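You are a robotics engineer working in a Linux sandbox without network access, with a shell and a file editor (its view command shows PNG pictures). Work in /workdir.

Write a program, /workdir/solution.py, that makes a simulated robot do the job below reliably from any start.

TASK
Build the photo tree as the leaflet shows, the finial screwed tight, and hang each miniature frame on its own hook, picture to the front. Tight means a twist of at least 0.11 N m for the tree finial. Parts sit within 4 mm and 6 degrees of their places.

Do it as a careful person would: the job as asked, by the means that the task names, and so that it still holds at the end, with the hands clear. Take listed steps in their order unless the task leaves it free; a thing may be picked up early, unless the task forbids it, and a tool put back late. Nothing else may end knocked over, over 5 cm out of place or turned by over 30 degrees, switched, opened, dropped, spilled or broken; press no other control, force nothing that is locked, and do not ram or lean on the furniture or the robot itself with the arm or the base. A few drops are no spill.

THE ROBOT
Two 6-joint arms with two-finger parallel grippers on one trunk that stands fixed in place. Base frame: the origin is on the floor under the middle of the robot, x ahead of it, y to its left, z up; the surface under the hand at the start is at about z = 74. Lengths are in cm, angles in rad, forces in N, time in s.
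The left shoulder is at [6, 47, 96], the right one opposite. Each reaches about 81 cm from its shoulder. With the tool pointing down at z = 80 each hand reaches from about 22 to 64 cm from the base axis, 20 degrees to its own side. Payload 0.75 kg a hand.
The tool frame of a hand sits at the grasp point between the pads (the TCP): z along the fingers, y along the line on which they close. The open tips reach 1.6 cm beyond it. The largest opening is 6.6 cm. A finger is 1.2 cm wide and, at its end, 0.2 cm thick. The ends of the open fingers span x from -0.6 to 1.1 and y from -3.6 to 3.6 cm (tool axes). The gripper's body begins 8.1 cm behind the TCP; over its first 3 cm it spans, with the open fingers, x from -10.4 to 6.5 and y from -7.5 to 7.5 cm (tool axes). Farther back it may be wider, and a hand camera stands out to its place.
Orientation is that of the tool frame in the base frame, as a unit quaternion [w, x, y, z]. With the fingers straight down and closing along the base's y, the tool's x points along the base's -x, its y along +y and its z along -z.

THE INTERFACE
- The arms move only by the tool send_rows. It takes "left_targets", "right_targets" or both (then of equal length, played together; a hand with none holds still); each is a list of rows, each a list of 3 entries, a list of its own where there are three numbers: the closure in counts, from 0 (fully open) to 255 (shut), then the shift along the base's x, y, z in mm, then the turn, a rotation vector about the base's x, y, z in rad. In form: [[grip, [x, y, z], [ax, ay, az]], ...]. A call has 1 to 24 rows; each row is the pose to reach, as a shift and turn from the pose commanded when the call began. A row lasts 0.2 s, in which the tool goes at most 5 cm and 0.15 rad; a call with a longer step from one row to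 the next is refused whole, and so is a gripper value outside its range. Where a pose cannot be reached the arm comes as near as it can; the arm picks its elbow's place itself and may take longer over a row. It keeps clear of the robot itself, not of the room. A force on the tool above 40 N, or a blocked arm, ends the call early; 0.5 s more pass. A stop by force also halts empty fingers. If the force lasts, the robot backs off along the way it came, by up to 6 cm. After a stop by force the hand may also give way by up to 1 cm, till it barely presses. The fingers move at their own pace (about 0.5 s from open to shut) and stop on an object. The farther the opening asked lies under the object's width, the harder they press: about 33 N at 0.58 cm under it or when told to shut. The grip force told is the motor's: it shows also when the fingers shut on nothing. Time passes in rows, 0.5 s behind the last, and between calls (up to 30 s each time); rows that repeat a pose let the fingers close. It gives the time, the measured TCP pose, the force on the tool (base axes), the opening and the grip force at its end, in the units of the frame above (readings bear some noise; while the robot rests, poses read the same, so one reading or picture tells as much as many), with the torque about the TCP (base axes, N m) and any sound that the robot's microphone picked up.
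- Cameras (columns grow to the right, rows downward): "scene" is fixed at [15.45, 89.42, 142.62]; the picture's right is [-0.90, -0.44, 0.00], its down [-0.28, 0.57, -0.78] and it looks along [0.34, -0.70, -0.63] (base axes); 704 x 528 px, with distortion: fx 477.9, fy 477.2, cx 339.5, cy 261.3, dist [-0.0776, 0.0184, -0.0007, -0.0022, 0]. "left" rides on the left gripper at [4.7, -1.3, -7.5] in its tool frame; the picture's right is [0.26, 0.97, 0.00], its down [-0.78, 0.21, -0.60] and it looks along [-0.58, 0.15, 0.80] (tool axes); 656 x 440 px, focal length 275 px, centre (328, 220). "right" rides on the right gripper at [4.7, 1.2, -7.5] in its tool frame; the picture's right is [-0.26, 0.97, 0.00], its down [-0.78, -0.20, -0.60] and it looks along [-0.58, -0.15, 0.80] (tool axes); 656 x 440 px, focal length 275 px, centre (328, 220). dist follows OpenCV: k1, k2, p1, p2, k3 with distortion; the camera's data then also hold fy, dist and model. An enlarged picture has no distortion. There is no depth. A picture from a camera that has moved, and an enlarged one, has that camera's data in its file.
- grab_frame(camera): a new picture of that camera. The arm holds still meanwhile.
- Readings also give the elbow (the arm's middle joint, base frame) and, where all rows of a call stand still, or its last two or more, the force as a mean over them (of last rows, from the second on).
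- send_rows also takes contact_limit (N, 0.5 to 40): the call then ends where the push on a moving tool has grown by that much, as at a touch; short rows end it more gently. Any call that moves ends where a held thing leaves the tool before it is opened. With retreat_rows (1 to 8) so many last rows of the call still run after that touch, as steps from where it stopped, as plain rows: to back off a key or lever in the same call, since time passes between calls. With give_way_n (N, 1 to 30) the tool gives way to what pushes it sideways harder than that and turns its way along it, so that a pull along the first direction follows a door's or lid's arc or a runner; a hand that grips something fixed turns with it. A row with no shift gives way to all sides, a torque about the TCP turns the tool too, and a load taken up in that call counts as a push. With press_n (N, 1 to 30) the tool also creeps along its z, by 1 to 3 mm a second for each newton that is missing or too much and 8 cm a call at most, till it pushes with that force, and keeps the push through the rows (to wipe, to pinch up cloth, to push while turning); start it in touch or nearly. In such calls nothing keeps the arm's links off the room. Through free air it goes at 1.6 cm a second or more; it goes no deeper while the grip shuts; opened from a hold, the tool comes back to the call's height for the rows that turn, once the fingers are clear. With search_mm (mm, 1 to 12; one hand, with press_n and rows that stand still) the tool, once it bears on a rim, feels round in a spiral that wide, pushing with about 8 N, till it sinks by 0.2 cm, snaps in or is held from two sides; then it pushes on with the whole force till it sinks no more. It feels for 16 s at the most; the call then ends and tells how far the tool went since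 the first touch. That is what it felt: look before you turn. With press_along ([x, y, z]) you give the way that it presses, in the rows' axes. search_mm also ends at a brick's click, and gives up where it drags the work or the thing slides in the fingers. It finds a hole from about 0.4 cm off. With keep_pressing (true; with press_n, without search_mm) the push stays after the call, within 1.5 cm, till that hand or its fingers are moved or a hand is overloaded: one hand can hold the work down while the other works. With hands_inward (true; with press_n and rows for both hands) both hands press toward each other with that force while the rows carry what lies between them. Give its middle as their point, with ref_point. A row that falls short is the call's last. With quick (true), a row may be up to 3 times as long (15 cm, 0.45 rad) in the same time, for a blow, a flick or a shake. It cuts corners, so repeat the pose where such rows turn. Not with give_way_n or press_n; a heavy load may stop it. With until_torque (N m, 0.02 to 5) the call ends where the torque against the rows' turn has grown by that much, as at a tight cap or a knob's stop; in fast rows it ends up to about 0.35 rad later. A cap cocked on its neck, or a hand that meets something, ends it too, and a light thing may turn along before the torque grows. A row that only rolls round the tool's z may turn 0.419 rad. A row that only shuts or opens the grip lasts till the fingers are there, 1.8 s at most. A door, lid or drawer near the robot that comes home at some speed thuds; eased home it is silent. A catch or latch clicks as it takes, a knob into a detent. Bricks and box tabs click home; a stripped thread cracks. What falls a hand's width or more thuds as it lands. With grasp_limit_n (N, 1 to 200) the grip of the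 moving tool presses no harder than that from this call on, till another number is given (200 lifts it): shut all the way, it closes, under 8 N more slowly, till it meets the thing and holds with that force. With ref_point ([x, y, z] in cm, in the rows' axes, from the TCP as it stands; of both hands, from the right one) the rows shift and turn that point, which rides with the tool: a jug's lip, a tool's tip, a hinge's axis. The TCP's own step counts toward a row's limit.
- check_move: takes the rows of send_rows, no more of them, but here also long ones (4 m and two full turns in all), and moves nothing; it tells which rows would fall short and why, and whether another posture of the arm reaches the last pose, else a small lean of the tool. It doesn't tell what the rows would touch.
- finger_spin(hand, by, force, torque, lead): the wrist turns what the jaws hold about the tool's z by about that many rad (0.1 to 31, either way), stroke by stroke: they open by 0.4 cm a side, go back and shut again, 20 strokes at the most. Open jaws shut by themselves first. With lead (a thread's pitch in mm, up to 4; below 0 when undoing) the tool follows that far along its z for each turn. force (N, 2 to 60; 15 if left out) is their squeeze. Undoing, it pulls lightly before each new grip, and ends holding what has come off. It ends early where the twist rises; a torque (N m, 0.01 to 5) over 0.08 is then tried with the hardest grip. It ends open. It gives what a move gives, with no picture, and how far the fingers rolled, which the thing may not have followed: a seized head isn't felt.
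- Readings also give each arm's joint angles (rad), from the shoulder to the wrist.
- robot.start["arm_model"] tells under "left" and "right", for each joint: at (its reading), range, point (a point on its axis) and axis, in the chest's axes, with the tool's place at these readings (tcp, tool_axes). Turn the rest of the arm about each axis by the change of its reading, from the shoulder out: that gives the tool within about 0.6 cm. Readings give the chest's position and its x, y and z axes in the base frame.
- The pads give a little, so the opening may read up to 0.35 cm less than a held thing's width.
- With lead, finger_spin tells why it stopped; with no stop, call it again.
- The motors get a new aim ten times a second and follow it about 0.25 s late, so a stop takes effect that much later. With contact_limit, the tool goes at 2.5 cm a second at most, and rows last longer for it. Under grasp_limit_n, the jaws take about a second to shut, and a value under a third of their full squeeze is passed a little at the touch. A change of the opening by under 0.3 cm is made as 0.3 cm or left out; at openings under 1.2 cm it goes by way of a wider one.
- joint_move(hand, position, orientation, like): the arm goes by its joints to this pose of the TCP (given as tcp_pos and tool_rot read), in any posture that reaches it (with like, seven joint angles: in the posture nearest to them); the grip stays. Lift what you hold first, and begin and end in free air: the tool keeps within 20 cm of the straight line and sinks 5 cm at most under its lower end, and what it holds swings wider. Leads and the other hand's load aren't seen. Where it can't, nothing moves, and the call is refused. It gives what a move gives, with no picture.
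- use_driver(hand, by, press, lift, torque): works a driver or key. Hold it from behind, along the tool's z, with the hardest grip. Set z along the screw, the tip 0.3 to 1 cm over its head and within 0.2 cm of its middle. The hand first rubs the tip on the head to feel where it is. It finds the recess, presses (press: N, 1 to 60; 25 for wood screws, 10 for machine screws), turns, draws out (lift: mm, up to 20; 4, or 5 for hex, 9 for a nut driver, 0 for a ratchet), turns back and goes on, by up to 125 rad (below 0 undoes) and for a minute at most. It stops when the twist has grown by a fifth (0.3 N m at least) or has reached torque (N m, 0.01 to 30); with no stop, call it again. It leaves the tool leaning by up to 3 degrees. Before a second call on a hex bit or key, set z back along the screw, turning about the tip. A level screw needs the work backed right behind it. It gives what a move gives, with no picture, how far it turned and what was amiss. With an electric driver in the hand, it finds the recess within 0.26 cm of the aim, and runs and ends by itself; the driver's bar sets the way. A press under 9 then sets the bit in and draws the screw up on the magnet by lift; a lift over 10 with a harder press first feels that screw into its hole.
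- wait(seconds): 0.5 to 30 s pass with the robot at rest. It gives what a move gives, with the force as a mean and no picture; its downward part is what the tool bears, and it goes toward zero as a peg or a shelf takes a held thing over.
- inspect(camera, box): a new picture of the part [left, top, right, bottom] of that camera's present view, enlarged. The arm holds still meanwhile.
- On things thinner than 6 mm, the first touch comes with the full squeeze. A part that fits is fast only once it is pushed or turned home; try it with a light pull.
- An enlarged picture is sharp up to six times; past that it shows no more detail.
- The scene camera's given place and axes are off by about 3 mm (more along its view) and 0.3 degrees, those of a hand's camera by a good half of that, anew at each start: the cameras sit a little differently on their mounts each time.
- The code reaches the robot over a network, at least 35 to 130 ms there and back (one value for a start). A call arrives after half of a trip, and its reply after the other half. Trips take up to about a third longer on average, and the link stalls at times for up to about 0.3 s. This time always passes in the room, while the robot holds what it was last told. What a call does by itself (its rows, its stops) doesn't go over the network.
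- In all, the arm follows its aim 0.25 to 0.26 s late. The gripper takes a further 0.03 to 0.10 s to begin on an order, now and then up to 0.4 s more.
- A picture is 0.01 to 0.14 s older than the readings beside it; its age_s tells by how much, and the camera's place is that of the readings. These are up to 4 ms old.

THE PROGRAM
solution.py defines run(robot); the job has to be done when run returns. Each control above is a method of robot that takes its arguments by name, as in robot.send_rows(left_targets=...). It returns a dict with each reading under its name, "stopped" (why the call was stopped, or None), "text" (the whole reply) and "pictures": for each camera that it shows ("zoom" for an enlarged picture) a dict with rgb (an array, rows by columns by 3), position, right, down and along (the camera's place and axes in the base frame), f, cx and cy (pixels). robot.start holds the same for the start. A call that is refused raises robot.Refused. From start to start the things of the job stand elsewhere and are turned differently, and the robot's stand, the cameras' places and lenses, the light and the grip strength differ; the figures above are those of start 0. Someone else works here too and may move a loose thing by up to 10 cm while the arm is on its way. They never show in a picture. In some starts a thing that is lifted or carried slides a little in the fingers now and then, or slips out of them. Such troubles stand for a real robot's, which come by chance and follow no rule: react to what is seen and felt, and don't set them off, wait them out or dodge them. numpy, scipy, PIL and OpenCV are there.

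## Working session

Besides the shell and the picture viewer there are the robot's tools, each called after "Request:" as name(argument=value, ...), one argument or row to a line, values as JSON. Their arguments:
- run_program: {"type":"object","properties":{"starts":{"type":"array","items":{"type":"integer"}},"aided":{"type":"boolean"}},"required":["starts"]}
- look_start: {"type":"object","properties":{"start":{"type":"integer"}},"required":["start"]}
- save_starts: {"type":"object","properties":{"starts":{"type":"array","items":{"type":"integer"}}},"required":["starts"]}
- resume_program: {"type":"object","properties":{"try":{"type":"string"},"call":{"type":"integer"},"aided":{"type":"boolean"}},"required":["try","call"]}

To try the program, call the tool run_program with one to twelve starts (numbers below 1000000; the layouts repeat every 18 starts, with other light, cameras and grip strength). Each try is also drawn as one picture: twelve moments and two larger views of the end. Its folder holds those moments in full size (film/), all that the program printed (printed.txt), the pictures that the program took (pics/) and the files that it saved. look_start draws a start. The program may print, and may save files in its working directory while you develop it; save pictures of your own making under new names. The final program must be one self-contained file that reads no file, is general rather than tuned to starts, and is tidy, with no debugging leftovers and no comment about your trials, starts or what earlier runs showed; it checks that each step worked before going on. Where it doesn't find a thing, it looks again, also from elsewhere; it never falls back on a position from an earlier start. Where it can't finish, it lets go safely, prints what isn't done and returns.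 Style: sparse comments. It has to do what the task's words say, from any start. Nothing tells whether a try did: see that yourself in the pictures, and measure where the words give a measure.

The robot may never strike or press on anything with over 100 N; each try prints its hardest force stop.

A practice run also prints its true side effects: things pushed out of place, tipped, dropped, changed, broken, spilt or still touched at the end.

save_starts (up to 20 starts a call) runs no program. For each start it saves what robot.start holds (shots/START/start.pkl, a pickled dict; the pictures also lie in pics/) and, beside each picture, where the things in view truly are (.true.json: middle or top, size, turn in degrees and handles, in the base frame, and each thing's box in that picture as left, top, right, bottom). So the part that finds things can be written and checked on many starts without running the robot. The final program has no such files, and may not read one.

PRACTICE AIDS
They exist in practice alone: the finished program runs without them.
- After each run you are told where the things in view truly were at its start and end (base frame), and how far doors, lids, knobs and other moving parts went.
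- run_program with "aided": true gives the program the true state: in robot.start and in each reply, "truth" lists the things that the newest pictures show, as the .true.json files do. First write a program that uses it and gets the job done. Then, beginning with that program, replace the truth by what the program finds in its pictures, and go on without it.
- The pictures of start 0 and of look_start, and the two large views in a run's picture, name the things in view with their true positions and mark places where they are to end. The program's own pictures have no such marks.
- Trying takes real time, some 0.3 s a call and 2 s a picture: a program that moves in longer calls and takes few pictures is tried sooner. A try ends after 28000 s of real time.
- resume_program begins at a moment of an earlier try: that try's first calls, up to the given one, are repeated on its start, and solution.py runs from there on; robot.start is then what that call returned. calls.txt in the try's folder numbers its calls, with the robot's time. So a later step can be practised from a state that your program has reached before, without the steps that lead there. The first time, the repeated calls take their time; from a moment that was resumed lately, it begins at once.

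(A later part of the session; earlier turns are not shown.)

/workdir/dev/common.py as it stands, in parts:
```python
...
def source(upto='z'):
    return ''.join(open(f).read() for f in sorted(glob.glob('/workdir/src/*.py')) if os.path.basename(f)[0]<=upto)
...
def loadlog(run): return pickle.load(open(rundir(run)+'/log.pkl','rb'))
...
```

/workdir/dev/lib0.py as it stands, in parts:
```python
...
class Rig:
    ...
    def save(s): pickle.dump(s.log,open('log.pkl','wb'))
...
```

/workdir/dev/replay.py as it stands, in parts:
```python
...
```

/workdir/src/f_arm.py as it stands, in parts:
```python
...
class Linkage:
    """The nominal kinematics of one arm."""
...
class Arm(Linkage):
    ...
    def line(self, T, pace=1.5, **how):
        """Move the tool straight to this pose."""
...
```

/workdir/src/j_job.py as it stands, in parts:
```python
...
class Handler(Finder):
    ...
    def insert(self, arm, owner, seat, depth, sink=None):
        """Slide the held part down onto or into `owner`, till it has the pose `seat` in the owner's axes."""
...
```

```bash
cd /workdir; cat src/g_site.py src/h_plan.py src/i_find.py
```

```text
# ---------------------------------------------------------------- the workplace

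class Room:
    """What one arm has to keep clear of, as things stand now."""

    def __init__(self, site, arm, without=None):
        self.arm, self.table = arm, inv(site.table.T)
        things = [t for t in site.things if t is not without and t is not arm.held]
        self.clouds = [apply(t.T, t.model.cloud) for t in things]
        self.centres = np.array([apply(t.T, t.model.centre) for t in things]).reshape(-1, 3)
        self.radii = np.array([t.model.radius for t in things])
        self.coarse = np.vstack([c[::7] for c in self.clouds] + [np.zeros(3)])
        self.slabs = [(TABLE_TOP, self.table), (LEAFLET, self.table), (PLATFORM, np.eye(4))]
        other = site.other(arm)
        self.other = other.balls(other.true_angles(other.q))

    def clearance(self, model, T, limit):
        near = norm(self.centres - apply(T, model.centre)) < self.radii + model.radius + limit
        least = limit
        if near.any():
            least = model.clearance(apply(inv(T), np.vstack([self.clouds[i] for i in np.flatnonzero(near)])), limit)
        return min([least] + [slab.clearance(apply(back @ T, model.cloud), limit) for slab, back in self.slabs])

    def body(self, angles, limit):
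        """Clearance of the palm and the links in this posture."""
        centres, radii = self.arm.balls(angles)
        to_other = (cdist(centres, self.other[0]) - radii[:, None] - self.other[1]).min() - 2
        centres, radii = centres[5:-2], radii[5:-2]
        to_things = (cdist(centres, self.coarse).min(1) - radii).min()
        to_slabs = min((slab.depth(apply(back, centres)) - radii).min() for slab, back in self.slabs)
        palm = self.clearance(palm_model(self.arm.side), self.arm.chain(angles)[0], limit)
        return min(palm, to_other, to_things, to_slabs)

    def freedom(self, angles, opening, limit=2.0):
        """Clearance of the whole arm with what it holds."""
        T, held = self.arm.chain(angles)[0], self.arm.held
        least = min(self.body(angles, limit), self.clearance(finger_model(round(opening, 1)), T, limit))
        if held:
            inset = apply(self.table @ T @ held.local, held.model.centre)[1]
            least = min(least, self.clearance(held.model, T @ held.local, limit), max(inset / 2, 0.3))
        return least

    def route(self, start, goal, opening):
        """Postures that lead freely from one posture to another: a roadmap whose edges are checked on demand."""
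        ends = np.array([start, goal])
        tight = np.array([self.freedom(q, opening) for q in ends])

        def passable(a, b):
            n = int(norm((b - a) * LEVER) / 1.5) + 2
            for t in RANDOM.permutation(n):
                q = a + (b - a) * (t + 1) / (n + 1)
                needed = min(1.5, (tight - 0.2 - 0.15 * abs(tight) + 0.15 * norm((ends - q) * LEVER)).min())
                if self.freedom(q, opening) < needed:
                    return False
            return True

        stops, good, bad = ends, set(), []
        for scatter in (0, 3, 5, 8, 12):
            stops = np.vstack([stops] + [q for q in self.detours(ends, scatter) if self.freedom(q, opening) > 1.5])
            cost = cdist(stops * LEVER, stops * LEVER) + 4
            for _ in range(120):
                for i, j in bad:
                    cost[i, j] = cost[j, i] = 0
                before, path = dijkstra(cost, indices=0, return_predecessors=True)[1], [1]
                if before[1] < 0:
                    break
                while path[0]:
                    path.insert(0, before[path[0]])
                for edge in zip(path, path[1:]):
                    if edge not in good and not passable(*stops[list(edge)]):
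                        bad.append(edge)
                        break
                    good.add(edge)
                else:
                    return stops[path[1:]]
        raise Trouble(f"no free way for the {self.arm.name} arm")

    def detours(self, ends, scatter):
        for _ in range(40 if scatter else 0):
            q = ends[0] + (ends[1] - ends[0]) * np.clip(RANDOM.uniform(-0.5, 1.5), 0, 1)
            T = self.arm.chain(q)[0]
            away = Z * RANDOM.uniform(0, 2.5 * scatter) - T[:3, 2] * RANDOM.uniform(0, scatter)
            T = nudged(T, np.r_[away, 0, 0, 0] + RANDOM.normal(size=6) * spread(0.6, 0.3, 1.5, 3) * scatter)
            if np.isfinite(self.arm.strain(T)):
                yield self.arm.angles(T)


class Site:
    """The robot, its cameras and the things whose places are known."""

    def __init__(self, robot):
        self.robot, self.belief, self.things = robot, Belief(), []
        self.arms = self.left, self.right = [Arm(robot, self.belief, name) for name in ("left", "right")]
        shot = robot.start["pictures"]["scene"]
        self.scene = Thing(self.belief, "scene", None, None, camera_pose(shot), spread(0.35, 0.35, 0.3, 0.3))
        self.lenses = {name: Picture(robot.start["pictures"][name], eye, [])
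                       for name, eye in (("scene", self.scene), ("left", self.left.camera), ("right", self.right.camera))}
        self.table = None

    def other(self, arm):
        return self.right if arm is self.left else self.left

    def add(self, kind, name, model, parent, local, sigma):
        thing = Thing(self.belief, name, model, parent, local, sigma)
        thing.kind = kind
        self.things.append(thing)
        return thing

    def lens(self, eye):
        """The camera's plain view as it is now, without taking a picture."""
        lens = self.lenses[eye.name]
        lens.T, lens.blockers = eye.T, [shape for arm in self.arms for shape in arm.outline(eye)]
        return lens

    def shoot(self, eye, points=None, margin=0.6):
        """A picture: the whole view, or one enlarged round these points. None if they are out of view."""
        lens = self.lens(eye)
        if points is None and eye is not self.scene:
            return Picture(self.robot.grab_frame(camera=eye.name)["pictures"][eye.name], eye, lens.blockers)
        middle, size = lens.size / 2, lens.size
        if points is not None:
            u, z = lens.project(points)
            if not ((z > 2) & (u > 0).all(1) & (u < size).all(1)).any():
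                return None
            low, high = np.clip(u[z > 2].min(0), 0, size), np.clip(u[z > 2].max(0), 0, size)
            size = size * np.clip(((high - low + 2 * margin * lens.f / z[z > 2].mean()) / size).max(), 1 / 6, 1)
            middle = np.clip((low + high) / 2, size / 2, lens.size - size / 2)
        corners = np.r_[middle - size / 2, middle + size / 2].round().astype(int).tolist()
        return Picture(self.robot.inspect(camera=eye.name, box=corners)["pictures"]["zoom"], eye, lens.blockers)

    def look(self, eye, points=None, margin=0.6, without=()):
        """Take a picture and fit all known things to it. Returns the sights of those in view."""
        picture = self.shoot(eye, points, margin)
        things = [t for t in self.things if t not in without]
        return fit(self.belief, picture, things, things) if picture else {}

    def travel(self, arm, T, opening=None):
        """Move the tool to this pose by a free way; the jaws take the given opening on the way."""
        goal = arm.posture(T)
        path = Room(self, arm).route(arm.true_angles(arm.q), arm.true_angles(goal), max(opening or 0, arm.opening))
        path = [q - (arm.true_angles(q) - q) for q in path[:-1]] + [goal]
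        if opening:
            arm.count = round(np.interp(opening, *COUNTS))
        last = ([arm.q] + path)[-2]
        slow = min(2.0 / (norm((goal - last) * LEVER) + 1e-6), 0.5)
        corners = [q for q in path[:-1] for _ in range(2)]
        arm.drive(corners + [goal + (last - goal) * slow * k for k in (1, 0.3, 0)])

    def park(self, arm):
        T = pose((21, 44 * arm.side, 106)) @ facing(0, 0)
        if norm(gap(T, arm.T)[:3]) > 4:
            self.travel(arm, T)


# ---------------------------------------------------------------- grasps and where parts may rest

BACK_OFF = 4.5


class Grasp:
    """A tool pose in a part's axes. A positive pitch puts the hand's camera on the lower side."""

    def __init__(self, point, closing, down, pitch, width, cost, spare=1.6):
        self.T = pointing(point, down, closing) @ turn(Y, -pitch) @ pose(-PINCH)
        self.width, self.cost, self.wide = width, cost, min(width + spare, OPEN)


class Berth:
    """A pose in which a part rests, with the shifts, in base axes, that lead it out into free air."""

    def __init__(self, T, way, cost=0.0):
        self.T, self.way, self.cost = T, [pose(d) @ T for d in way], cost


def around(axis, start, step=15):
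    return [rot(axis * a * DEG) @ start for a in range(0, 360, step)]


def trunk_grasps(part):
    height = 7.15 if part.model is THREADED_TRUNK else 7.7
    out = [Grasp(Z * height, c, -Z, p, 0.9, abs(p - 25) / 25) for c in around(Z, X, 90) for p in range(-45, 61, 10)]
    if tilt_of(part.T) > 30:
        across = unit(np.cross(part.T[2, :3], Z))
        out += [Grasp(Z * 5.0, c, -Z, p, 2.05, 1.5) for c in (across, -across) for p in range(-90, 91, 8)]
    return out


def branch_grasps(part):
    out = [Grasp(Z * 0.78, c, -Z, p, 2.19, abs(p - 5) / 25) for c in (Y, -Y) for p in range(-40, 41, 10)]
    (x0, z0), (x1, z1), _ = KNOTS[part.name]
    for side, share in itertools.product((-1, 1), (0.3, 0.55)):
        along = unit(np.array([side * (x1 - x0), 0, z1 - z0]))
        point = np.array([side * x0, 0, z0]) + share * np.array([side * (x1 - x0), 0, z1 - z0])
        out += [Grasp(point, way * c, np.cross(c, along), p, 0.69, 3 + share + abs(p) / 60, 1.3)
                for c in around(along, Y) for way in (-1, 1) for p in (-40, -20, 0, 20, 40)]
    return out


def finial_grasps(part):
    start = unit(np.cross(part.T[2, :3], Z)) if tilt_of(part.T) > 20 else X
    return [Grasp(Z * 2.05, c, -Z, p, 2.56, min(abs(p) / 15, 2)) for c in around(Z, start, 30) for p in range(-180, 180, 6)]


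def edge_grasps(height, width, cost):
    return [Grasp(Z * height, -way * X, -Z, way * p, width, cost + min(abs(p - 40) / 40, 2) + (way < 0) * 0.5)
            for way in (1, -1) for p in range(-180, 180, 6)]


def frame_grasps(part):
    return edge_grasps(4.6, 5.2, 0) + edge_grasps(3.6, 5.2, 0.5)


def plate_grasps(part):
    faces = [Grasp((x, 0, 2.15), c, -Z, p, 0.36, 1.5) for x in (-2, 0, 2) for c in (Y, -Y) for p in range(-45, 46, 15)]
    return edge_grasps(2.05, 6.0, 0) + faces


def grasps_of(part):
    kinds = {"trunk": trunk_grasps, "branch": branch_grasps, "finial": finial_grasps, "frame": frame_grasps, "plate": plate_grasps}
    return kinds[part.kind](part)


class Planner:
    """Finds the grasps and resting places by which a part gets from where it is to one of its goals."""

    def __init__(self, site, part, holder=None):
        self.part, self.holder = part, holder
        self.rooms = {arm: Room(site, arm, part) for arm in site.arms}
        for arm, room in self.rooms.items():
            other = site.other(arm)
            room.other = other.balls(other.angles(pose((21, 44 * other.side, 106)) @ facing(0, 0)))
        self.options = [(arm, grasp) for arm in site.arms for grasp in grasps_of(part)]
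        if holder:
            self.options.append((holder, holder.grasp))
            holder.grasp.T = inv(part.local)

    def rough(self, berth):
        """The cost of each grasp at this berth, from reach and the table alone."""
        cost = np.empty(len(self.options))
        for arm in self.rooms:
            mine = np.array([a is arm for a, _ in self.options])
            G = np.array([g.T for a, g in self.options if a is arm])
            tool = berth.T @ G
            strain = np.max([arm.strain(T) for T in (tool, tool @ shift(z=-BACK_OFF), berth.way[-1] @ G)], 0)
            lowest = (tool[:, 2, :3] @ palm_model(arm.side).points.T).min(1) + tool[:, 2, 3]
            cost[mine] = np.where((lowest > TABLE + 0.3) & (tool[:, 2, 2] < 0.1), strain, np.inf)
        return cost + berth.cost + np.array([g.cost for _, g in self.options]) / 2

    def squeeze(self, berth, arm, grasp):
        """The added cost for tight room at this berth, infinite where the hand does not fit."""
        room, tool = self.rooms[arm], berth.T @ grasp.T
        wide, shut = finger_model(round(grasp.wide, 1)), finger_model(round(grasp.width, 1))
        tips, body = 0.6, 1.5
        for model in (wide, palm_model(arm.side)):
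            if model.clearance(apply(inv(grasp.T), self.part.model.cloud), 1) < 0.08:
                return np.inf
        poses = [(wide, tool @ shift(z=-back)) for back in (0, 1, 2.5, BACK_OFF)]
        for a, b in zip([berth.T] + berth.way, berth.way):
            poses += [(shut, (a + (b - a) * t) @ grasp.T) for t in (0.5, 1)]
        for model, T in poses:
            if not np.isfinite(arm.strain(T)):
                return np.inf
            tips, body = min(tips, room.clearance(model, T, 0.6)), min(body, room.body(arm.angles(T), 1.5))
            if tips < 0.08 or body < 0.25:
                return np.inf
        return 3 * (0.6 - tips) + 2 * (1.5 - body)

    def plan(self, start, goals, stops=(), hops=1):
        """The first arm and grasp, and the berth to bring the part to. None if there is no way."""
        berths = ([start] if start else []) + list(goals) + list(stops)
        first, last = int(bool(start)), int(bool(start)) + len(goals)
        cost, checked = np.array([self.rough(b) for b in berths]), set()
        held = np.r_[np.full(len(self.options) - 1, np.inf), 0]
        for _ in range(1500):
            taken, left = [cost[0] if start else held], []
            for _ in range(hops):
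                left.append(taken[-1] + cost)
                arrival = left[-1][last:].min(1, initial=np.inf)[:, None] + 4
                taken.append((arrival + cost[last:]).min(0, initial=np.inf))
            hop = int(np.argmin([total[first:last].min() for total in left]))
            b = first + left[hop][first:last].min(1).argmin()
            if not np.isfinite(left[hop][b].min()):
                return None
            edges = []
            for k in range(hop, -1, -1):
                g, target = left[k][b].argmin(), b
                b = last + (left[k - 1][last:].min(1) + cost[last:, g]).argmin() if k else 0
                edges += [(target, g)] + ([(b, g)] if k or start else [])
            fresh = [edge for edge in edges if edge not in checked]
            if not fresh:
                return *self.options[g], berths[target]
            for b, g in fresh:
                cost[b, g] += self.squeeze(berths[b], *self.options[g])
                checked.add((b, g))
        return None


# ---------------------------------------------------------------- finding things

class Finder(Site):
    def __init__(self, robot):
        super().__init__(robot)
        self.parts = {}

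    def calibrate(self, arm, target):
        for yaw, pitch, opening in ((-20 * arm.side, -10, OPEN), (-70 * arm.side, 10, 2.0)):
            R = facing(yaw, pitch)
            self.travel(arm, pose(target - 17 * (R @ arm.camera.local)[:3, 2] + Z * 3, R), opening)
            picture = self.shoot(arm.camera)
            fit(self.belief, picture, self.things, self.things)
            arm.fingers.model = finger_model(arm.opening)
            picture = self.shoot(arm.camera, apply(arm.T, grid([0.3], (-opening / 2 - 0.8, opening / 2 + 0.8), (1.6, -1.5))))
            picture.blockers = []
            seen = fit(self.belief, picture, [arm.fingers], [arm.fingers])
            note("fingers", f"{seen[arm.fingers].match.mean():.2f}", np.round(arm.camera.local[:3, 3], 2), np.round(arm.error[:6] * 1000))  #D
            self.look(arm.camera)

    def survey(self):
        truth = TRUTH[LAYOUT(self.robot)]
        def at(t, z): return shift(*t["centre"][:2], z) @ turn(Z, t["yaw"])
        foot = at(truth["tree foot"], TABLE)
        self.table = Thing(self.belief, "table", TABLE_TOP, None, foot @ shift(y=-25, z=0), spread(1, 0.02, 0.02, 0.5))
        self.foot = self.add("foot", "foot", FOOT, None, foot, spread(0.3, 0.02, 0.05, 1))
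        bb = at(truth["threaded trunk piece"], TABLE) @ shift(-9.5, 3.5)
        bb = self.add("board", "branch board", BRANCH_BOARD, None, bb, spread(0.3, 0.02, 0.05, 1))
        fb = self.add("board", "frame board", FRAME_BOARD, None, at(truth["miniature board"], TABLE), spread(0.3, 0.02, 0.05, 1))
        p = self.parts
        for n, xy in TRUNK_SPOTS.items():
            p[n] = self.add("trunk", n, THREADED_TRUNK if n[0] == "t" else PLAIN_TRUNK, bb, shift(*xy, BOARD_TOP), spread(0.1, 0.02, 0.2, 2))
        for n, xy in zip(("purple", "red", "green", "blue", "yellow", "white"), HOLDERS):
            p[n] = self.add("frame", n, FRAMES[n], fb, shift(*xy, BOARD_TOP), spread(0.07, 0.02, 0.5, 1))
        p["plate"] = self.add("plate", "plate", PLATE, fb, shift(*PLATE_SPOT, BOARD_TOP), spread(0.07, 0.02, 0.5, 1))
        for n in KNOTS:
            t = truth[n + " branch"]
            T = pose(t["centre"]) @ turn(Z, t["yaw"]) @ turn(X, t["tilt"]) @ pose(-BRANCHES[n].centre)
            p[n] = self.add("branch", n, BRANCHES[n], None, T, spread(0.25, 0.1, 2, 2))
        t = truth["tree finial"]
        p["finial"] = self.add("finial", "finial", FINIAL, None, pose(t["centre"]) @ shift(z=-1.5), spread(0.2, 0.05, 0.3, 0.1))
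        for arm in self.arms:
            self.park(arm)
        for t in (self.foot, bb, fb):
            self.look(self.scene, apply(t.T, t.model.points), 2)
        self.calibrate(self.left, bb.T[:3, 3])
        self.calibrate(self.right, fb.T[:3, 3])
```

```bash
cd /workdir; cat src/j_job.py dev/make.py dev/z_debug.py dev/fake.py dev/replay.py dev/viz.py dev/common.py dev/x_servo.py dev/servo_an.py
```

```text
# ---------------------------------------------------------------- handling

class Handler(Finder):
    """Takes parts and sets them down, watching them as it does."""

    def watch(self, arm, *regions, scene=True):
        """Measure from where the arm is: the whole view, then each (thing, points) region enlarged."""
        seen = self.look(arm.camera)
        for thing, points in regions:
            seen.update(self.look(arm.camera, apply(thing.T, points)))
        if scene:
            P = np.vstack([apply(thing.T, points) for thing, points in regions])
            if self.lens(self.scene).shows(P).mean() > 0.3:
                self.look(self.scene, P)
        return seen

    def confirm(self, arm, part, grasp):
        centre = apply(grasp.T, PINCH)
        near = part.model.cloud[norm(part.model.cloud - centre) < 4.5]
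        seen = self.watch(arm, (part, near))
        note("confirm", part.name, f"{seen[part].match.mean() if part in seen else -1:.2f} doubt {part.doubt(arm, centre):.2f}")  #D
        if part not in seen or seen[part].match.mean() < 0.4:
            raise Missing(part)

    def grip(self, arm, part, grasp):
        """Close the hand on a part where it rests."""
        self.travel(arm, part.T @ grasp.T @ shift(z=-BACK_OFF), grasp.wide)
        self.confirm(arm, part, grasp)
        arm.settle(part.T @ grasp.T @ shift(z=-2.2), 0.2, tries=2)
        self.confirm(arm, part, grasp)
        arm.settle(part.T @ grasp.T, 0.08)
        note("grip miss", np.round(gap(arm.T, part.T @ grasp.T) / spread(0.1, 0.1, 1, 1), 1))  #D
        arm.jaws(0)
        note("gripped", part.name, arm.opening, grasp.width)  #D
        if not -0.4 < arm.opening - grasp.width < 0.3:
            self.let_go(arm, grasp.wide)
            raise Missing(part)

    def take(self, arm, part, grasp, berth):
        before = part.T
        self.grip(arm, part, grasp)
        part.pass_to(arm, spread(0.1, 0.1, 1.5, 1.5))
        arm.held, arm.grasp = part, grasp
        tool = arm.T
        for T in berth.way:
            arm.line(pose(T[:3, 3] - berth.T[:3, 3]) @ tool, 0.8)
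        local = part.local
        seen = self.watch(arm, (part, part.model.points))
        note("in hand", part.name, f"{seen[part].match.mean() if part in seen else -1:.2f}", np.round(gap(part.local, local) / spread(0.1, 0.1, 1, 1), 1))  #D

    def let_go(self, arm, opening):
        arm.jaws(opening)
        arm.held = None
        arm.line(arm.T @ shift(z=-BACK_OFF))

    def leave(self, arm, parent, local, sigma):
        part = arm.held
        part.put(parent, local, sigma)
        self.let_go(arm, arm.grasp.wide)

    def insert(self, arm, owner, seat, depth, sink=None):
        """Slide the held part down onto or into `owner`, till it has the pose `seat` in the owner's axes."""
        part = arm.held

        def tool(height):
            return owner.T @ shift(z=height) @ seat @ inv(part.local)

        def offset():
            return gap(inv(owner.T) @ part.T, seat)

        mouth = part.model.cloud[norm(part.model.cloud) < 3.2]
        around_seat = owner.model.cloud[norm(owner.model.cloud - seat[:3, 3]) < 3.2]
        both = lambda: np.vstack([mouth, apply(inv(part.T) @ owner.T, around_seat)])
        self.travel(arm, tool(depth + 2.0))
        self.watch(arm, (part, both()))
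        for attempt in range(4):
            arm.settle(tool(depth + 0.4), 0.1, part.local[:3, 3], 3)
            note("hover", np.round(offset() / spread(0.1, 0.1, 1, 1), 1))  #D
            self.watch(arm, (part, both()))
            note("seen ", np.round(offset() / spread(0.1, 0.1, 1, 1), 1), f"doubt {part.doubt(owner, 0 * Z):.3f}")  #D
            arm.settle(tool(depth + 0.2), 0.04, part.local[:3, 3], 8)
            note("ready", np.round(offset() / spread(0.1, 0.1, 1, 1), 1))  #D
            stalled = 0
            while stalled < 2:
                height = offset()[2]
                arm.line(tool(height - 0.4), 0.4, touching=True)
                stalled = stalled + 1 if height - offset()[2] < 0.12 else 0
                note("  down", np.round(offset() / spread(0.1, 0.1, 1, 1), 1), arm.reply[arm.name + "_wrist_force"], np.round((arm.slack / arm.play(arm.q)[1]), 1))  #D
                if offset()[2] < -0.3:
                    break
            if offset()[2] < (sink or 0.3):
                return
            arm.line(tool(depth + 0.5))
        raise Trouble(f"the {part.name} does not go in")


# ---------------------------------------------------------------- the job

class Job(Handler):

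    def bring(self, part, goals):
        """Get the part into a hand that can put it at one of the goals. Returns that arm and goal."""
        for _ in range(8):
            holder = next((arm for arm in self.arms if arm.held is part), None)
            start = None if holder else self.berth_of(part)
            planner = Planner(self, part, holder)
            found = planner.plan(start, goals) or planner.plan(start, goals, self.stops_for(part), 4)
            if not found:
                raise Trouble(f"no way to handle the {part.name}")
            arm, grasp, berth = found
            note("plan", part.name, arm.name, "goal" if berth in goals else np.round(berth.T[:3, 3], 1), np.round(grasp.T[:3, 2], 2))  #D
            if not holder:
                self.park(self.other(arm))
                self.take(arm, part, grasp, start)
            elif berth in goals:
                return arm, berth
            else:
                self.set_down(arm, berth)
        raise Trouble(f"the {part.name} does not get to its place")

    def berth_of(self, part):
        return Berth(part.T, [Z * 3.0])

    def stops_for(self, part):
        return []

    def stack(self, part, owner, height, depth):
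        seats = [shift(z=height) @ turn(Z, a) for a in ((0, 90, 180, 270) if part.kind == "trunk" else (0,))]
        goals = [Berth(owner.T @ seat, [Z * (depth + 2.0)]) for seat in seats]
        arm, goal = self.bring(part, goals)
        self.insert(arm, owner, seats[goals.index(goal)], depth)
        self.leave(arm, owner, shift(z=height), spread(0.05, 0.15, 1.5, 3))
        seen = self.watch(arm, (part, part.model.points))
        note("seated", part.name, f"{seen[part].match.mean() if part in seen else -1:.2f}", np.round(gap(part.local, shift(z=height)) / spread(0.1, 0.1, 1, 1), 1))  #D

    def drag_foot(self, x, y):
        foot = self.foot
        goal = pose((x, y, TABLE), foot.T)
        grasps = [Grasp(Z * 3.0, c, -Z, p, 0.9, abs(p) / 30) for c in around(Z, X, 90) for p in range(-40, 41, 10)]
        cost, arm, grasp = min(((g.cost + a.strain(foot.T @ g.T) + a.strain(goal @ g.T), a, g) for a in self.arms for g in grasps), key=lambda o: o[0])
        self.park(self.other(arm))
        self.grip(arm, foot, grasp)
        foot.pass_to(arm, spread(0.1, 0.01, 0.1, 1))
        for _ in range(3):
            arm.line(pose(np.r_[goal[:2, 3] - foot.T[:2, 3], 0]) @ pose((0, 0, TABLE - foot.T[2, 3])) @ arm.T, 0.8, touching=True)
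            note("drag", np.round(gap(foot.T, goal) / spread(0.1, 0.1, 1, 1), 1), arm.reply[arm.name + "_wrist_force"])  #D
            if norm(goal[:2, 3] - foot.T[:2, 3]) < 0.6:
                break
        arm.slack_off()
        foot.put(None, pose(np.r_[foot.T[:2, 3], TABLE], levelled(foot.T)), spread(0.4, 0.03, 0.05, 3))
        self.let_go(arm, grasp.wide)
        self.watch(arm, (foot, foot.model.points))
        note("foot", np.round(gap(foot.T, goal) / spread(0.1, 0.1, 1, 1), 1))  #D

    def build(self):
        p = self.parts
        self.survey()
        self.drag_foot(*self.foot_place())
        self.stack(p["lower trunk"], self.foot, FOOT_TOP, 1.6)
        self.stack(p["long"], p["lower trunk"], TRUNK_TOP, 2.8)
        self.stack(p["upper trunk"], p["lower trunk"], TRUNK_TOP + HUB_TOP, 1.6)
        self.stack(p["middle"], p["upper trunk"], TRUNK_TOP, 2.8)
        self.stack(p["threaded trunk"], p["upper trunk"], TRUNK_TOP + HUB_TOP, 1.6)
        self.stack(p["short"], p["threaded trunk"], TRUNK_TOP, 2.2)

    def foot_place(self):
        return 36, 3


def run(robot):
    Job(robot).build()
import sys; sys.path.insert(0,'/workdir/dev')
from common import *
def truth(s):
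    out={}
    for k in (s,s+18):
        for f in glob.glob(f'/workdir/shots/{k}/pics/*.true.json'):
            for t in json.load(open(f))['things']: out.setdefault(t['name'],{a:t[a] for a in('centre','yaw','tilt')})
    return out
def build(extra=''):
    return source()+open('/workdir/dev/z_debug.py').read()+extra
if __name__=='__main__':
    extra=''
    if len(sys.argv)>1 and sys.argv[1].isdigit():
        L=int(sys.argv[1]); extra=f'\n_LAYOUT={L}\nTRUTH={{{L}:{truth(L)!r}}}\n'
    for f in sys.argv[1:]:
        if f.endswith('.py'): extra+=open(f).read()
    open('/workdir/solution.py','w').write(build(extra))


import pickle as _pk, traceback as _tb, time as _time
_LOG = []
_NOTES = []
def note(*a):
    s = f"[{len(_LOG)}] " + " ".join(str(x) for x in a)
    _NOTES.append(s)
    if _VERBOSE: print(s)
_VERBOSE = False
np.set_printoptions(precision=2, suppress=True, linewidth=200)
def LAYOUT(robot): return robot.start["_layout"] if "_layout" in robot.start else _LAYOUT
class _Rec:
    def __init__(s, r): s._r = r; s.start = r.start; s.Refused = r.Refused
    def __getattr__(s, name):
        f = getattr(s._r, name)
        def call(**k):
            out = f(**k)
            d = dict(out)
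            if d.get("pictures"): d["pictures"] = {n: {a: b for a, b in c.items() if a != "rgb"} for n, c in d["pictures"].items()}
            _LOG.append((name, k, d))
            return out
        return call
_run = run
def run(robot):
    t = _time.time()
    try:
        _run(_Rec(robot))
    except Exception:
        note(_tb.format_exc()[-1500:]); print(_tb.format_exc()[-600:])
    finally:
        _pk.dump((robot.start, _LOG), open("log.pkl", "wb"))
        open("notes.txt", "w").write("\n".join(_NOTES) + "\n")
        print("calls", len(_LOG), "wall", round(_time.time() - t), "cpu", round(_time.process_time()))
# an ideal robot without pictures, for trying plans offline
import sys,time; sys.path.insert(0,'/workdir/dev')
from make import *
exec(build()); TRUTH={s:truth(s) for s in range(18)}; _VERBOSE=True
class Fake:
    class Refused(Exception): pass
    def __init__(s,st):
        s.start=pickle.load(open(f'/workdir/shots/{st}/start.pkl','rb')); s.start['_layout']=st%18; s.r=dict(s.start); s.rows=0; s.calls=0
    def send_rows(s,left_targets=None,right_targets=None,**k):
        h='left' if left_targets else 'right'; rows=left_targets or right_targets; a=getattr(s.job,h); assert len(rows)<=24
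        last=np.zeros(6); s.calls+=1; s.rows+=len(rows)
        for r in rows:
            d=np.r_[np.array(r[1])/10,r[2]]; assert norm((d-last)[:3])<5 and norm(rotvec(rot(d[3:])@rot(last[3:]).T))<0.15; last=d
        aim=a.angles(nudged(a.chain(a.aim())[0],last)); sag,band=a.play(a.q); q=a.q
        for _ in range(3): sag,band=a.play(q); q=np.clip(a.q,aim+sag-0.85*band,aim+sag+0.85*band)
        T=a.chain(q)[0]; s.r=dict(s.r); s.r[h+'_joint angles']=np.insert(q,2,0); s.r[h+'_tcp_pos']=T[:3,3]; s.r[h+'_tool_rot']=np.roll(Rotation.from_matrix(T[:3,:3]).as_quat(),1)
        s.r[h+'_grip_width']=max(np.interp(rows[-1][0],COUNTS[1][::-1],COUNTS[0][::-1]),s.width if rows[-1][0]==255 else 0); s.r['stopped']=None
        return s.r
class Good:
    match=np.ones(3)
class Dry(Job):
    def look(s,*a,**k): return {t:Good for t in s.things}
    def calibrate(s,*a): pass
    def grip(s,arm,part,grasp): s.robot.width=grasp.width; Job.grip(s,arm,part,grasp)
def dry(st):
    r=Fake(st); r.job=Dry(r); t=time.time()
    try: r.job.build()
    except Trouble as e: print('TROUBLE',st,repr(e))
    print(st,'calls',r.calls,'rows',r.rows,'cpu',round(time.time()-t))
    return r.job
if __name__=='__main__':
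    for st in sys.argv[1:]: dry(int(st))
# replay.py RUN [calls to draw ...] : runs the run's own program (or with NEW=1 the present source) against its recorded replies
import sys,time,os; sys.path.insert(0,'/workdir/dev')
from make import *
class End(Exception): pass
class Replay:
    class Refused(Exception): pass
    def __init__(s,run,stop=10**9):
        s.dir=rundir(run); s.start,s.log=loadlog(run); s.n=0; s.stop=stop
        s.files=iter(sorted((f for f in glob.glob(s.dir+'/pics/*.png') if int(os.path.basename(f).split('_')[0])),key=lambda f:int(os.path.basename(f).split('_')[0])))
    def __getattr__(s,name):
        def call(**k):
            if s.n>=min(len(s.log),s.stop): raise End
            nm,kk,d=s.log[s.n]; s.n+=1
            if nm!=name: print('DIVERGED at',s.n,nm,name); raise End
            if d.get('pictures'):
                d=dict(d); d['pictures']={n:dict(c,rgb=np.array(Image.open(next(s.files)).convert('RGB'))) for n,c in d['pictures'].items()}
            return d
        return call
def load(run):
    G={}; src=open(rundir(run)+'/solution.py').read()
    if os.environ.get('NEW'): src=build(src[src.rindex('\n_LAYOUT='):] if '\n_LAYOUT=' in src else '')
    exec(compile(src,'solution.py','exec'),G); exec(open('/workdir/dev/viz.py').read(),G); return G
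def replay(run,draw=(),stop=None,G=None,verbose=False):
    G=G or load(run); R=Replay(run,stop or (max(draw) if draw else 10**9)); ims=[]; fit=G['fit']; G['_VERBOSE']=verbose
    def spy(belief,picture,*a,**k):
        S=fit(belief,picture,*a,**k)
        if R.n in draw: ims.append(G['overlay'](picture,S.values(),text=f'{R.n} {picture.eye.name} '+' '.join(f'{t.name[:3]}{s.match.mean():.2f}' for t,s in S.items())))
        return S
    G['fit']=spy; job=G['Job'](G['_Rec'](R))
    try: job.build()
    except End: pass
    except G['Trouble'] as e: print('TROUBLE',repr(e))
    return job,ims,G
def numbers(args):
    out=[]
    for a in args: out+=list(range(int(a.split('-')[0]),int(a.split('-')[-1])+1))
    return out
if __name__=='__main__':
    job,ims,G=replay(sys.argv[1],numbers(sys.argv[2:]),verbose=bool(os.environ.get('V')))
    if ims: sheet(ims,cols=int(os.environ.get('C',2)),sc=float(os.environ.get('S',1)))
def overlay(picture,sights,sc=1,text=None):
    im=np.ascontiguousarray((255*(picture.rgb/max(np.percentile(picture.rgb,99.5),60)).clip(0,1)**0.8).astype(np.uint8))
    if sc!=1: im=cv2.resize(im,None,fx=sc,fy=sc,interpolation=cv2.INTER_CUBIC)
    for s in sights:
        u=picture.project(apply(s.thing.T,s.P))[0]
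        for v,m in zip(u,s.match):
            v=np.round((v+.5)*sc-.5).astype(int)
            cv2.circle(im,(int(v[0]),int(v[1])),1,(0,255,0) if m>0.4 else (255,0,255),-1)
    if text: cv2.putText(im,text,(3,14),0,0.45,(255,255,0),1)
    return im
import sys,pickle,glob,json,os
import numpy as np
from PIL import Image, ImageDraw
np.set_printoptions(precision=3, suppress=True, linewidth=200)
def source(upto='z'):
    return ''.join(open(f).read() for f in sorted(glob.glob('/workdir/src/*.py')) if os.path.basename(f)[0]<=upto)
def rundir(run): return sorted(glob.glob(f'/workdir/runs/{run}*'))[0]
def loadlog(run): return pickle.load(open(rundir(run)+'/log.pkl','rb'))
def bright(a): return (255*(np.clip(a,0,255)/255.)**0.7).astype(np.uint8)
def sheet(ims,cols=3,sc=1.0,out='/tmp/m.png',labels=None):
    ims=[Image.fromarray(i) for i in ims]
    W=int(max(i.width for i in ims)*sc);H=int(max(i.height for i in ims)*sc)
    m=Image.new('RGB',(W*min(cols,len(ims)),H*((len(ims)+cols-1)//cols)))
    for k,i in enumerate(ims):
        if sc!=1: i=i.resize((int(i.width*sc),int(i.height*sc)),Image.LANCZOS)
        if labels: ImageDraw.Draw(i).text((3,3),str(labels[k]),fill=(255,255,0))
        m.paste(i,((k%cols)*W,(k//cols)*H))
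    m.save(out)

def _run(robot):
    site=Site(robot); out=[]; rng=np.random.default_rng(1)
    for arm in site.arms:
        s=arm.side
        for p,yaw,pitch in (((36,3*s,100),-50*s,10),((34,30*s,97),0,35)):
            if abs(p[1])<10:
                o=site.other(arm); o.drive([o.angles(pose((21,44*o.side,106))@facing(0,0))])
            arm.drive([arm.angles(pose(p)@facing(yaw,pitch))]); arm.send([arm.aim()]*4)
            aim=arm.aim(); home=aim.copy(); out.append((arm.name,p,'start',aim.copy(),arm.q.copy(),arm.load(arm.q)))
            for i in range(45):
                scale=np.array([5,16,10,5,6,5])/1000*rng.choice([0.3,1,2])
                d=rng.normal(size=6)*scale-0.15*(aim-home); d=np.clip(d,-0.04,0.04)
                arm.slack=aim-arm.q+arm.play(arm.q)[0]
                aim=aim+d; arm.send([aim]); q1=arm.q.copy()
                qs=[q1]
                if i%3==0:
                    arm.send([aim]); qs.append(arm.q.copy())
                arm.send([aim]*3); qs.append(arm.q.copy())
                out.append((arm.name,p,'step',aim.copy(),qs))
    _pk.dump(out,open('servo.pkl','wb'))
import sys; sys.path.insert(0,'dev')
from kin0 import *
def load(run,h):
    L=pickle.load(open(run+'/log.pkl','rb')); K=Kin(h); st=L[0][1]
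    C=np.array(st[h+'_tcp_pos']);CR=qmat(st[h+'_tool_rot']); out=[]
    for e in L:
        if e[0]=='rows' and e[1]==h:
            C=C+np.array(e[2][-1][1])/10; CR=rv(e[2][-1][2])@CR; r=e[4]
            q=K.read(r,h); qc=K.ik(C,CR,q); p,R,J,P,A=K.fk(q)
            F=np.r_[np.array(r.get(h+'_mean force',r[h+'_wrist_force']))/100,r[h+'_ft_torque']]
            out.append((q,qc,J.T@F,p,C,p-np.array(r[h+'_tcp_pos'])))
    return [np.array(x) for x in zip(*out)]
if __name__=='__main__':
    q,qc,tau,p,C,e=load(sys.argv[1],sys.argv[2])
    print('fk err',np.abs(e).max(0))
    for i in list(range(22))+list(range(22,54))+list(range(54,len(q),3))[:40]: print(i,np.round(q[i],3),np.round((qc[i]-q[i])*1000,1),np.round(tau[i],2),np.round(p[i]-C[i],2))
```

View /workdir/start0/pics/000_scene.png

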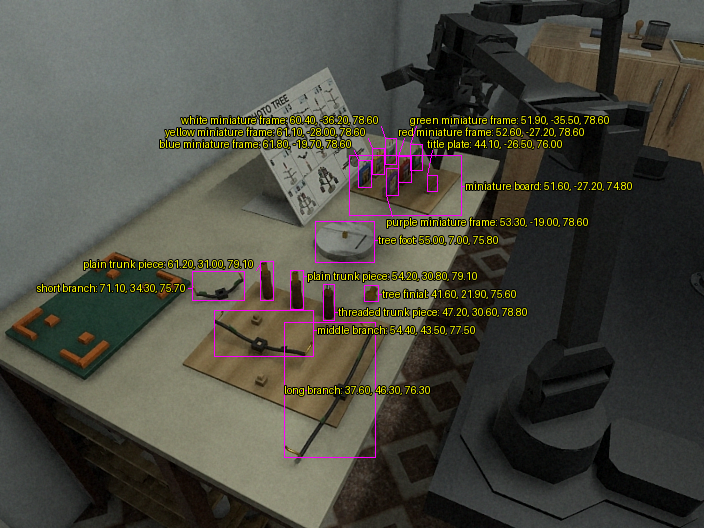

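```bash
cd /workdir; cat > /tmp/s.py <<'E'
import sys; sys.path.insert(0,'/workdir/dev')
from common import *
import matplotlib
E
python3 /tmp/s.py 2>&1 | tail -1
cat > /tmp/s.py <<'E'
import sys; sys.path.insert(0,'/workdir/dev')
from common import *
exec(source('f'))
out=pickle.load(open('runs/010_start4/servo.pkl','rb'))
L=Linkage(1)
n=0
for o in out[:22]:
    if o[2]=='start': print(o[0],o[1],o[4],o[5]); q0=o[4]; a0=o[3]; continue
    aim,qs=o[3],o[4]
    print('da',np.round((aim-a0)*1000).astype(int),'dq',np.round((qs[-1]-q0)*1000).astype(int),'aim-q',np.round((aim-qs[-1])*1000,1),'first',np.round((qs[-1]-qs[0])*1000,1))
    q0=qs[-1];a0=aim
st,log=loadlog('010_start4')
print(log[10][2]['text'])
E
python3 /tmp/s.py
```

```text
ModuleNotFoundError: No module named 'matplotlib'
left (36, 3, 100) [ 0.979  0.518  1.05  -0.023  1.413  0.108] [-0.     8.22   4.015  0.016  0.115  0.   ]
da [  4   5 -13   5   3  -3] dq [ 0 -1 -4  4  1 -5] aim-q [  0.9 -36.4  -2.1  -0.4  -1.1   2.5] first [ 0.1 -0.4 -1.8  0.4  0.5  0. ]
da [ 2  5  5 -1  3 -3] dq [ 0 -1  0  5  3 -5] aim-q [  3.2 -30.2   2.5  -5.9  -0.7   4.2] first [ 0.2 -1.2  0.3  0.1 -0.4 -0.1]
da [-3  8  2 -2 -6  0] dq [ 0  0  2 -2 -5  0] aim-q [ -0.4 -21.9   2.3  -6.1  -1.4   4.1] first [-0.1 -0.4  1.4 -0.  -0.4 -0. ]
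da [  0 -12  27  10 -33 -18] dq [  0  -2  33   7 -38 -14] aim-q [ -0.3 -31.8  -3.6  -3.7   4.3  -0.2] first [ 0.1 -1.4  6.4  0.7 -3.9  0.4]
da [-1  0 -2  1  3  3] dq [ 0  0 -2  0  0  0] aim-q [ -1.2 -31.7  -4.5  -2.    6.8   2.9] first [-0.1  0.1 -1.6 -0.2  0.3 -0. ]
da [10  9  4 -5 -5  4] dq [ 7 -2  4 -1 -4  7] aim-q [  1.5 -20.7  -4.6  -5.1   5.3  -0.1] first [ 0.3 -0.7  0.6  0.1 -0.1  0. ]
da [ -8 -13  -4  -6   5   3] dq [-4  0  0 -4  0  0] aim-q [ -2.7 -33.7  -8.6  -7.1   9.9   3.1] first [-0.4 -1.2  0.5 -0.1  0.1 -0.1]
da [ 0 -9  3  4  6 -2] dq [-1 -2  1  0  5  0] aim-q [ -2.  -40.1  -6.5  -3.1  11.7   1.3] first [-0.1 -0.3 -0.2 -0.   0.9 -0. ]
da [ -3  15 -14   4   3  -4] dq [-3 -1  0  4  0 -2] aim-q [ -2.1 -23.8 -20.6  -3.3  15.4  -0.6] first [-0.1 -1.1  0.4 -0.  -0.  -0. ]
da [ -3   0   4 -11 -10   5] dq [ -2   0  -4 -12   1   2] aim-q [ -3.7 -23.2 -12.4  -2.3   4.5   2.4] first [ 0.  -0.4 -2.1 -1.7  0.4 -0.1]
da [  2  11 -18   1  12   1] dq [  0   0 -10   0   3   2] aim-q [ -2.2 -12.6 -20.3  -0.8  13.2   1.1] first [ 0.  -0.3 -3.6  0.1  1.6  0. ]
da [-1  1  2  1  2  0] dq [-1  1 -3  5  5  0] aim-q [ -2.  -12.6 -15.3  -4.7   9.9   1. ] first [-0.5  0.4 -1.9  0.1  1.8 -0.1]
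da [-2  9  3 -8 -5  7] dq [-2  0  0 -1 -3  0] aim-q [ -2.1  -3.4 -12.5 -11.7   8.3   7.5] first [-0.3  0.2  0.1 -0.1 -0.9 -0.1]
da [  7 -25   0   5   9  10] dq [ 5  0 -2 -5 10 13] aim-q [ -0.  -28.1 -10.6  -1.1   6.7   4.5] first [ 0.3 -0.3 -1.9 -0.7  2.2  0.1]
da [ -1  -5  11 -11   1   0] dq [ 0 -1  1 -9  2  0] aim-q [ -1.1 -32.2  -0.7  -3.4   6.2   4.2] first [ 0.1 -0.2  0.  -1.6  0.1  0.1]
da [-7  5 -8  6  1  3] dq [-6 -1 -1  5  3  0] aim-q [ -2.5 -26.   -7.5  -2.2   3.8   7.1] first [-0.5 -1.3 -0.   0.4 -0.3  0.5]
da [ 1 -5 -5  4  1 -2] dq [-1 -1 -4  2  0  0] aim-q [ -0.1 -30.4  -8.7  -0.8   5.5   5.2] first [ 0.  -0.4 -0.5  0.1 -0.4  0. ]
da [ 1 -3  9  1  1 -4] dq [ 0 -1  8  2 -7  0] aim-q [  1.1 -32.3  -7.3  -2.1  13.5   1.1] first [-0.  -1.2  2.5  0.2 -1.6  0. ]
da [ -5  11  14  -7 -14   3] dq [-2 -1  6  0 -4  1] aim-q [ -1.8 -20.6   0.7  -9.2   3.3   3. ] first [-0.9 -0.3  1.6  0.3 -0.4 -0.2]
da [ 14 -17 -15   4  -2  -3] dq [ 7  0 -9  1  0 -5] aim-q [  5.5 -37.6  -5.5  -6.    1.4   4.7] first [ 0.3 -0.8 -2.3  0.4 -0.  -0.3]
da [  4 -12   5  -1  -7  -3] dq [ 7 -3 -2 -3 -2  0] aim-q [  2.6 -46.5   1.4  -3.7  -3.1   1.9] first [ 0.  -2.2 -0.3 -0.4 -0.3 -0. ]
t: 14.3
left_tcp_pos: [35.94, 2.79, 98.93]
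left_tool_rot: [0.077, 0.432, 0.898, -0.04]
left_wrist_force: [10.5, -16.5, 5.2]
left_ft_torque: [0.31, 0.1, 0.06]
left_grip_width: 6.6
left_grip_force: 0.0
left_joint angles: [0.979, 0.515, 0.0, 1.075, -0.009, 1.377, 0.084]
left_elbow: [17.1, 30.42, 119.19]
right_tcp_pos: [20.94, -44.02, 105.6]
right_tool_rot: [-0.007, 0.0, 1.0, -0.003]
right_wrist_force: [3.3, 1.2, 1.1]
right_ft_torque: [0.02, -0.13, 0.0]
right_grip_width: 6.6
right_grip_force: 0.0
right_joint angles: [0.201, -0.684, 0.0, 2.169, -0.002, 1.672, 0.201]
right_elbow: [-8.09, -49.9, 122.99]
left joints allow a turn about the tool's z of: [3.142, -2.967]
chest position: [0.0, 0.01, 96.0]
chest axes: [[1.0, 0.0, 0.0], [0.0, 1.0, 0.0], [0.0, 0.0, 1.0]]
```

```bash
cd /workdir; cat > /tmp/s.py <<'E'
import sys; sys.path.insert(0,'/workdir/dev')
from common import *
exec(source('f'))
import cv2
im=np.full((1200,1500,3),255,np.uint8); r=0
for run in ('010_start4','010_start10'):
  out=pickle.load(open(f'runs/{run}/servo.pkl','rb'))
  for b in range(4):
    blk=out[46*b:46*b+46]; L=Linkage(1 if blk[0][0]=='left' else -1)
    A=np.array([o[3] for o in blk]); Q=np.array([blk[0][4]]+[o[4][-1] for o in blk[1:]])
    dq=np.diff(Q,axis=0)*1000; e=(A-Q)[1:]*1000
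    for j in range(6):
        x0,y0=j*250,r*150+75; m=np.median(e[:,j])
        cv2.line(im,(x0,y0),(x0+240,y0),(200,200,200))
        for k in (-10,10): cv2.line(im,(x0,y0+3*k),(x0+240,y0+3*k),(235,235,235))
        cv2.putText(im,f'{m:.0f}',(x0,y0-55),0,0.4,(0,0,0))
        for i in range(45):
            c=(255,0,0) if dq[i,j]>1.2 else (0,0,255) if dq[i,j]<-1.2 else (170,170,170)
            cv2.circle(im,(x0+5*i+5,int(y0-3*(e[i,j]-m))),2,c,-1)
    r+=1
Image.fromarray(im).save('/tmp/m.png')
E
python3 /tmp/s.py
```

```text
(no output)
```

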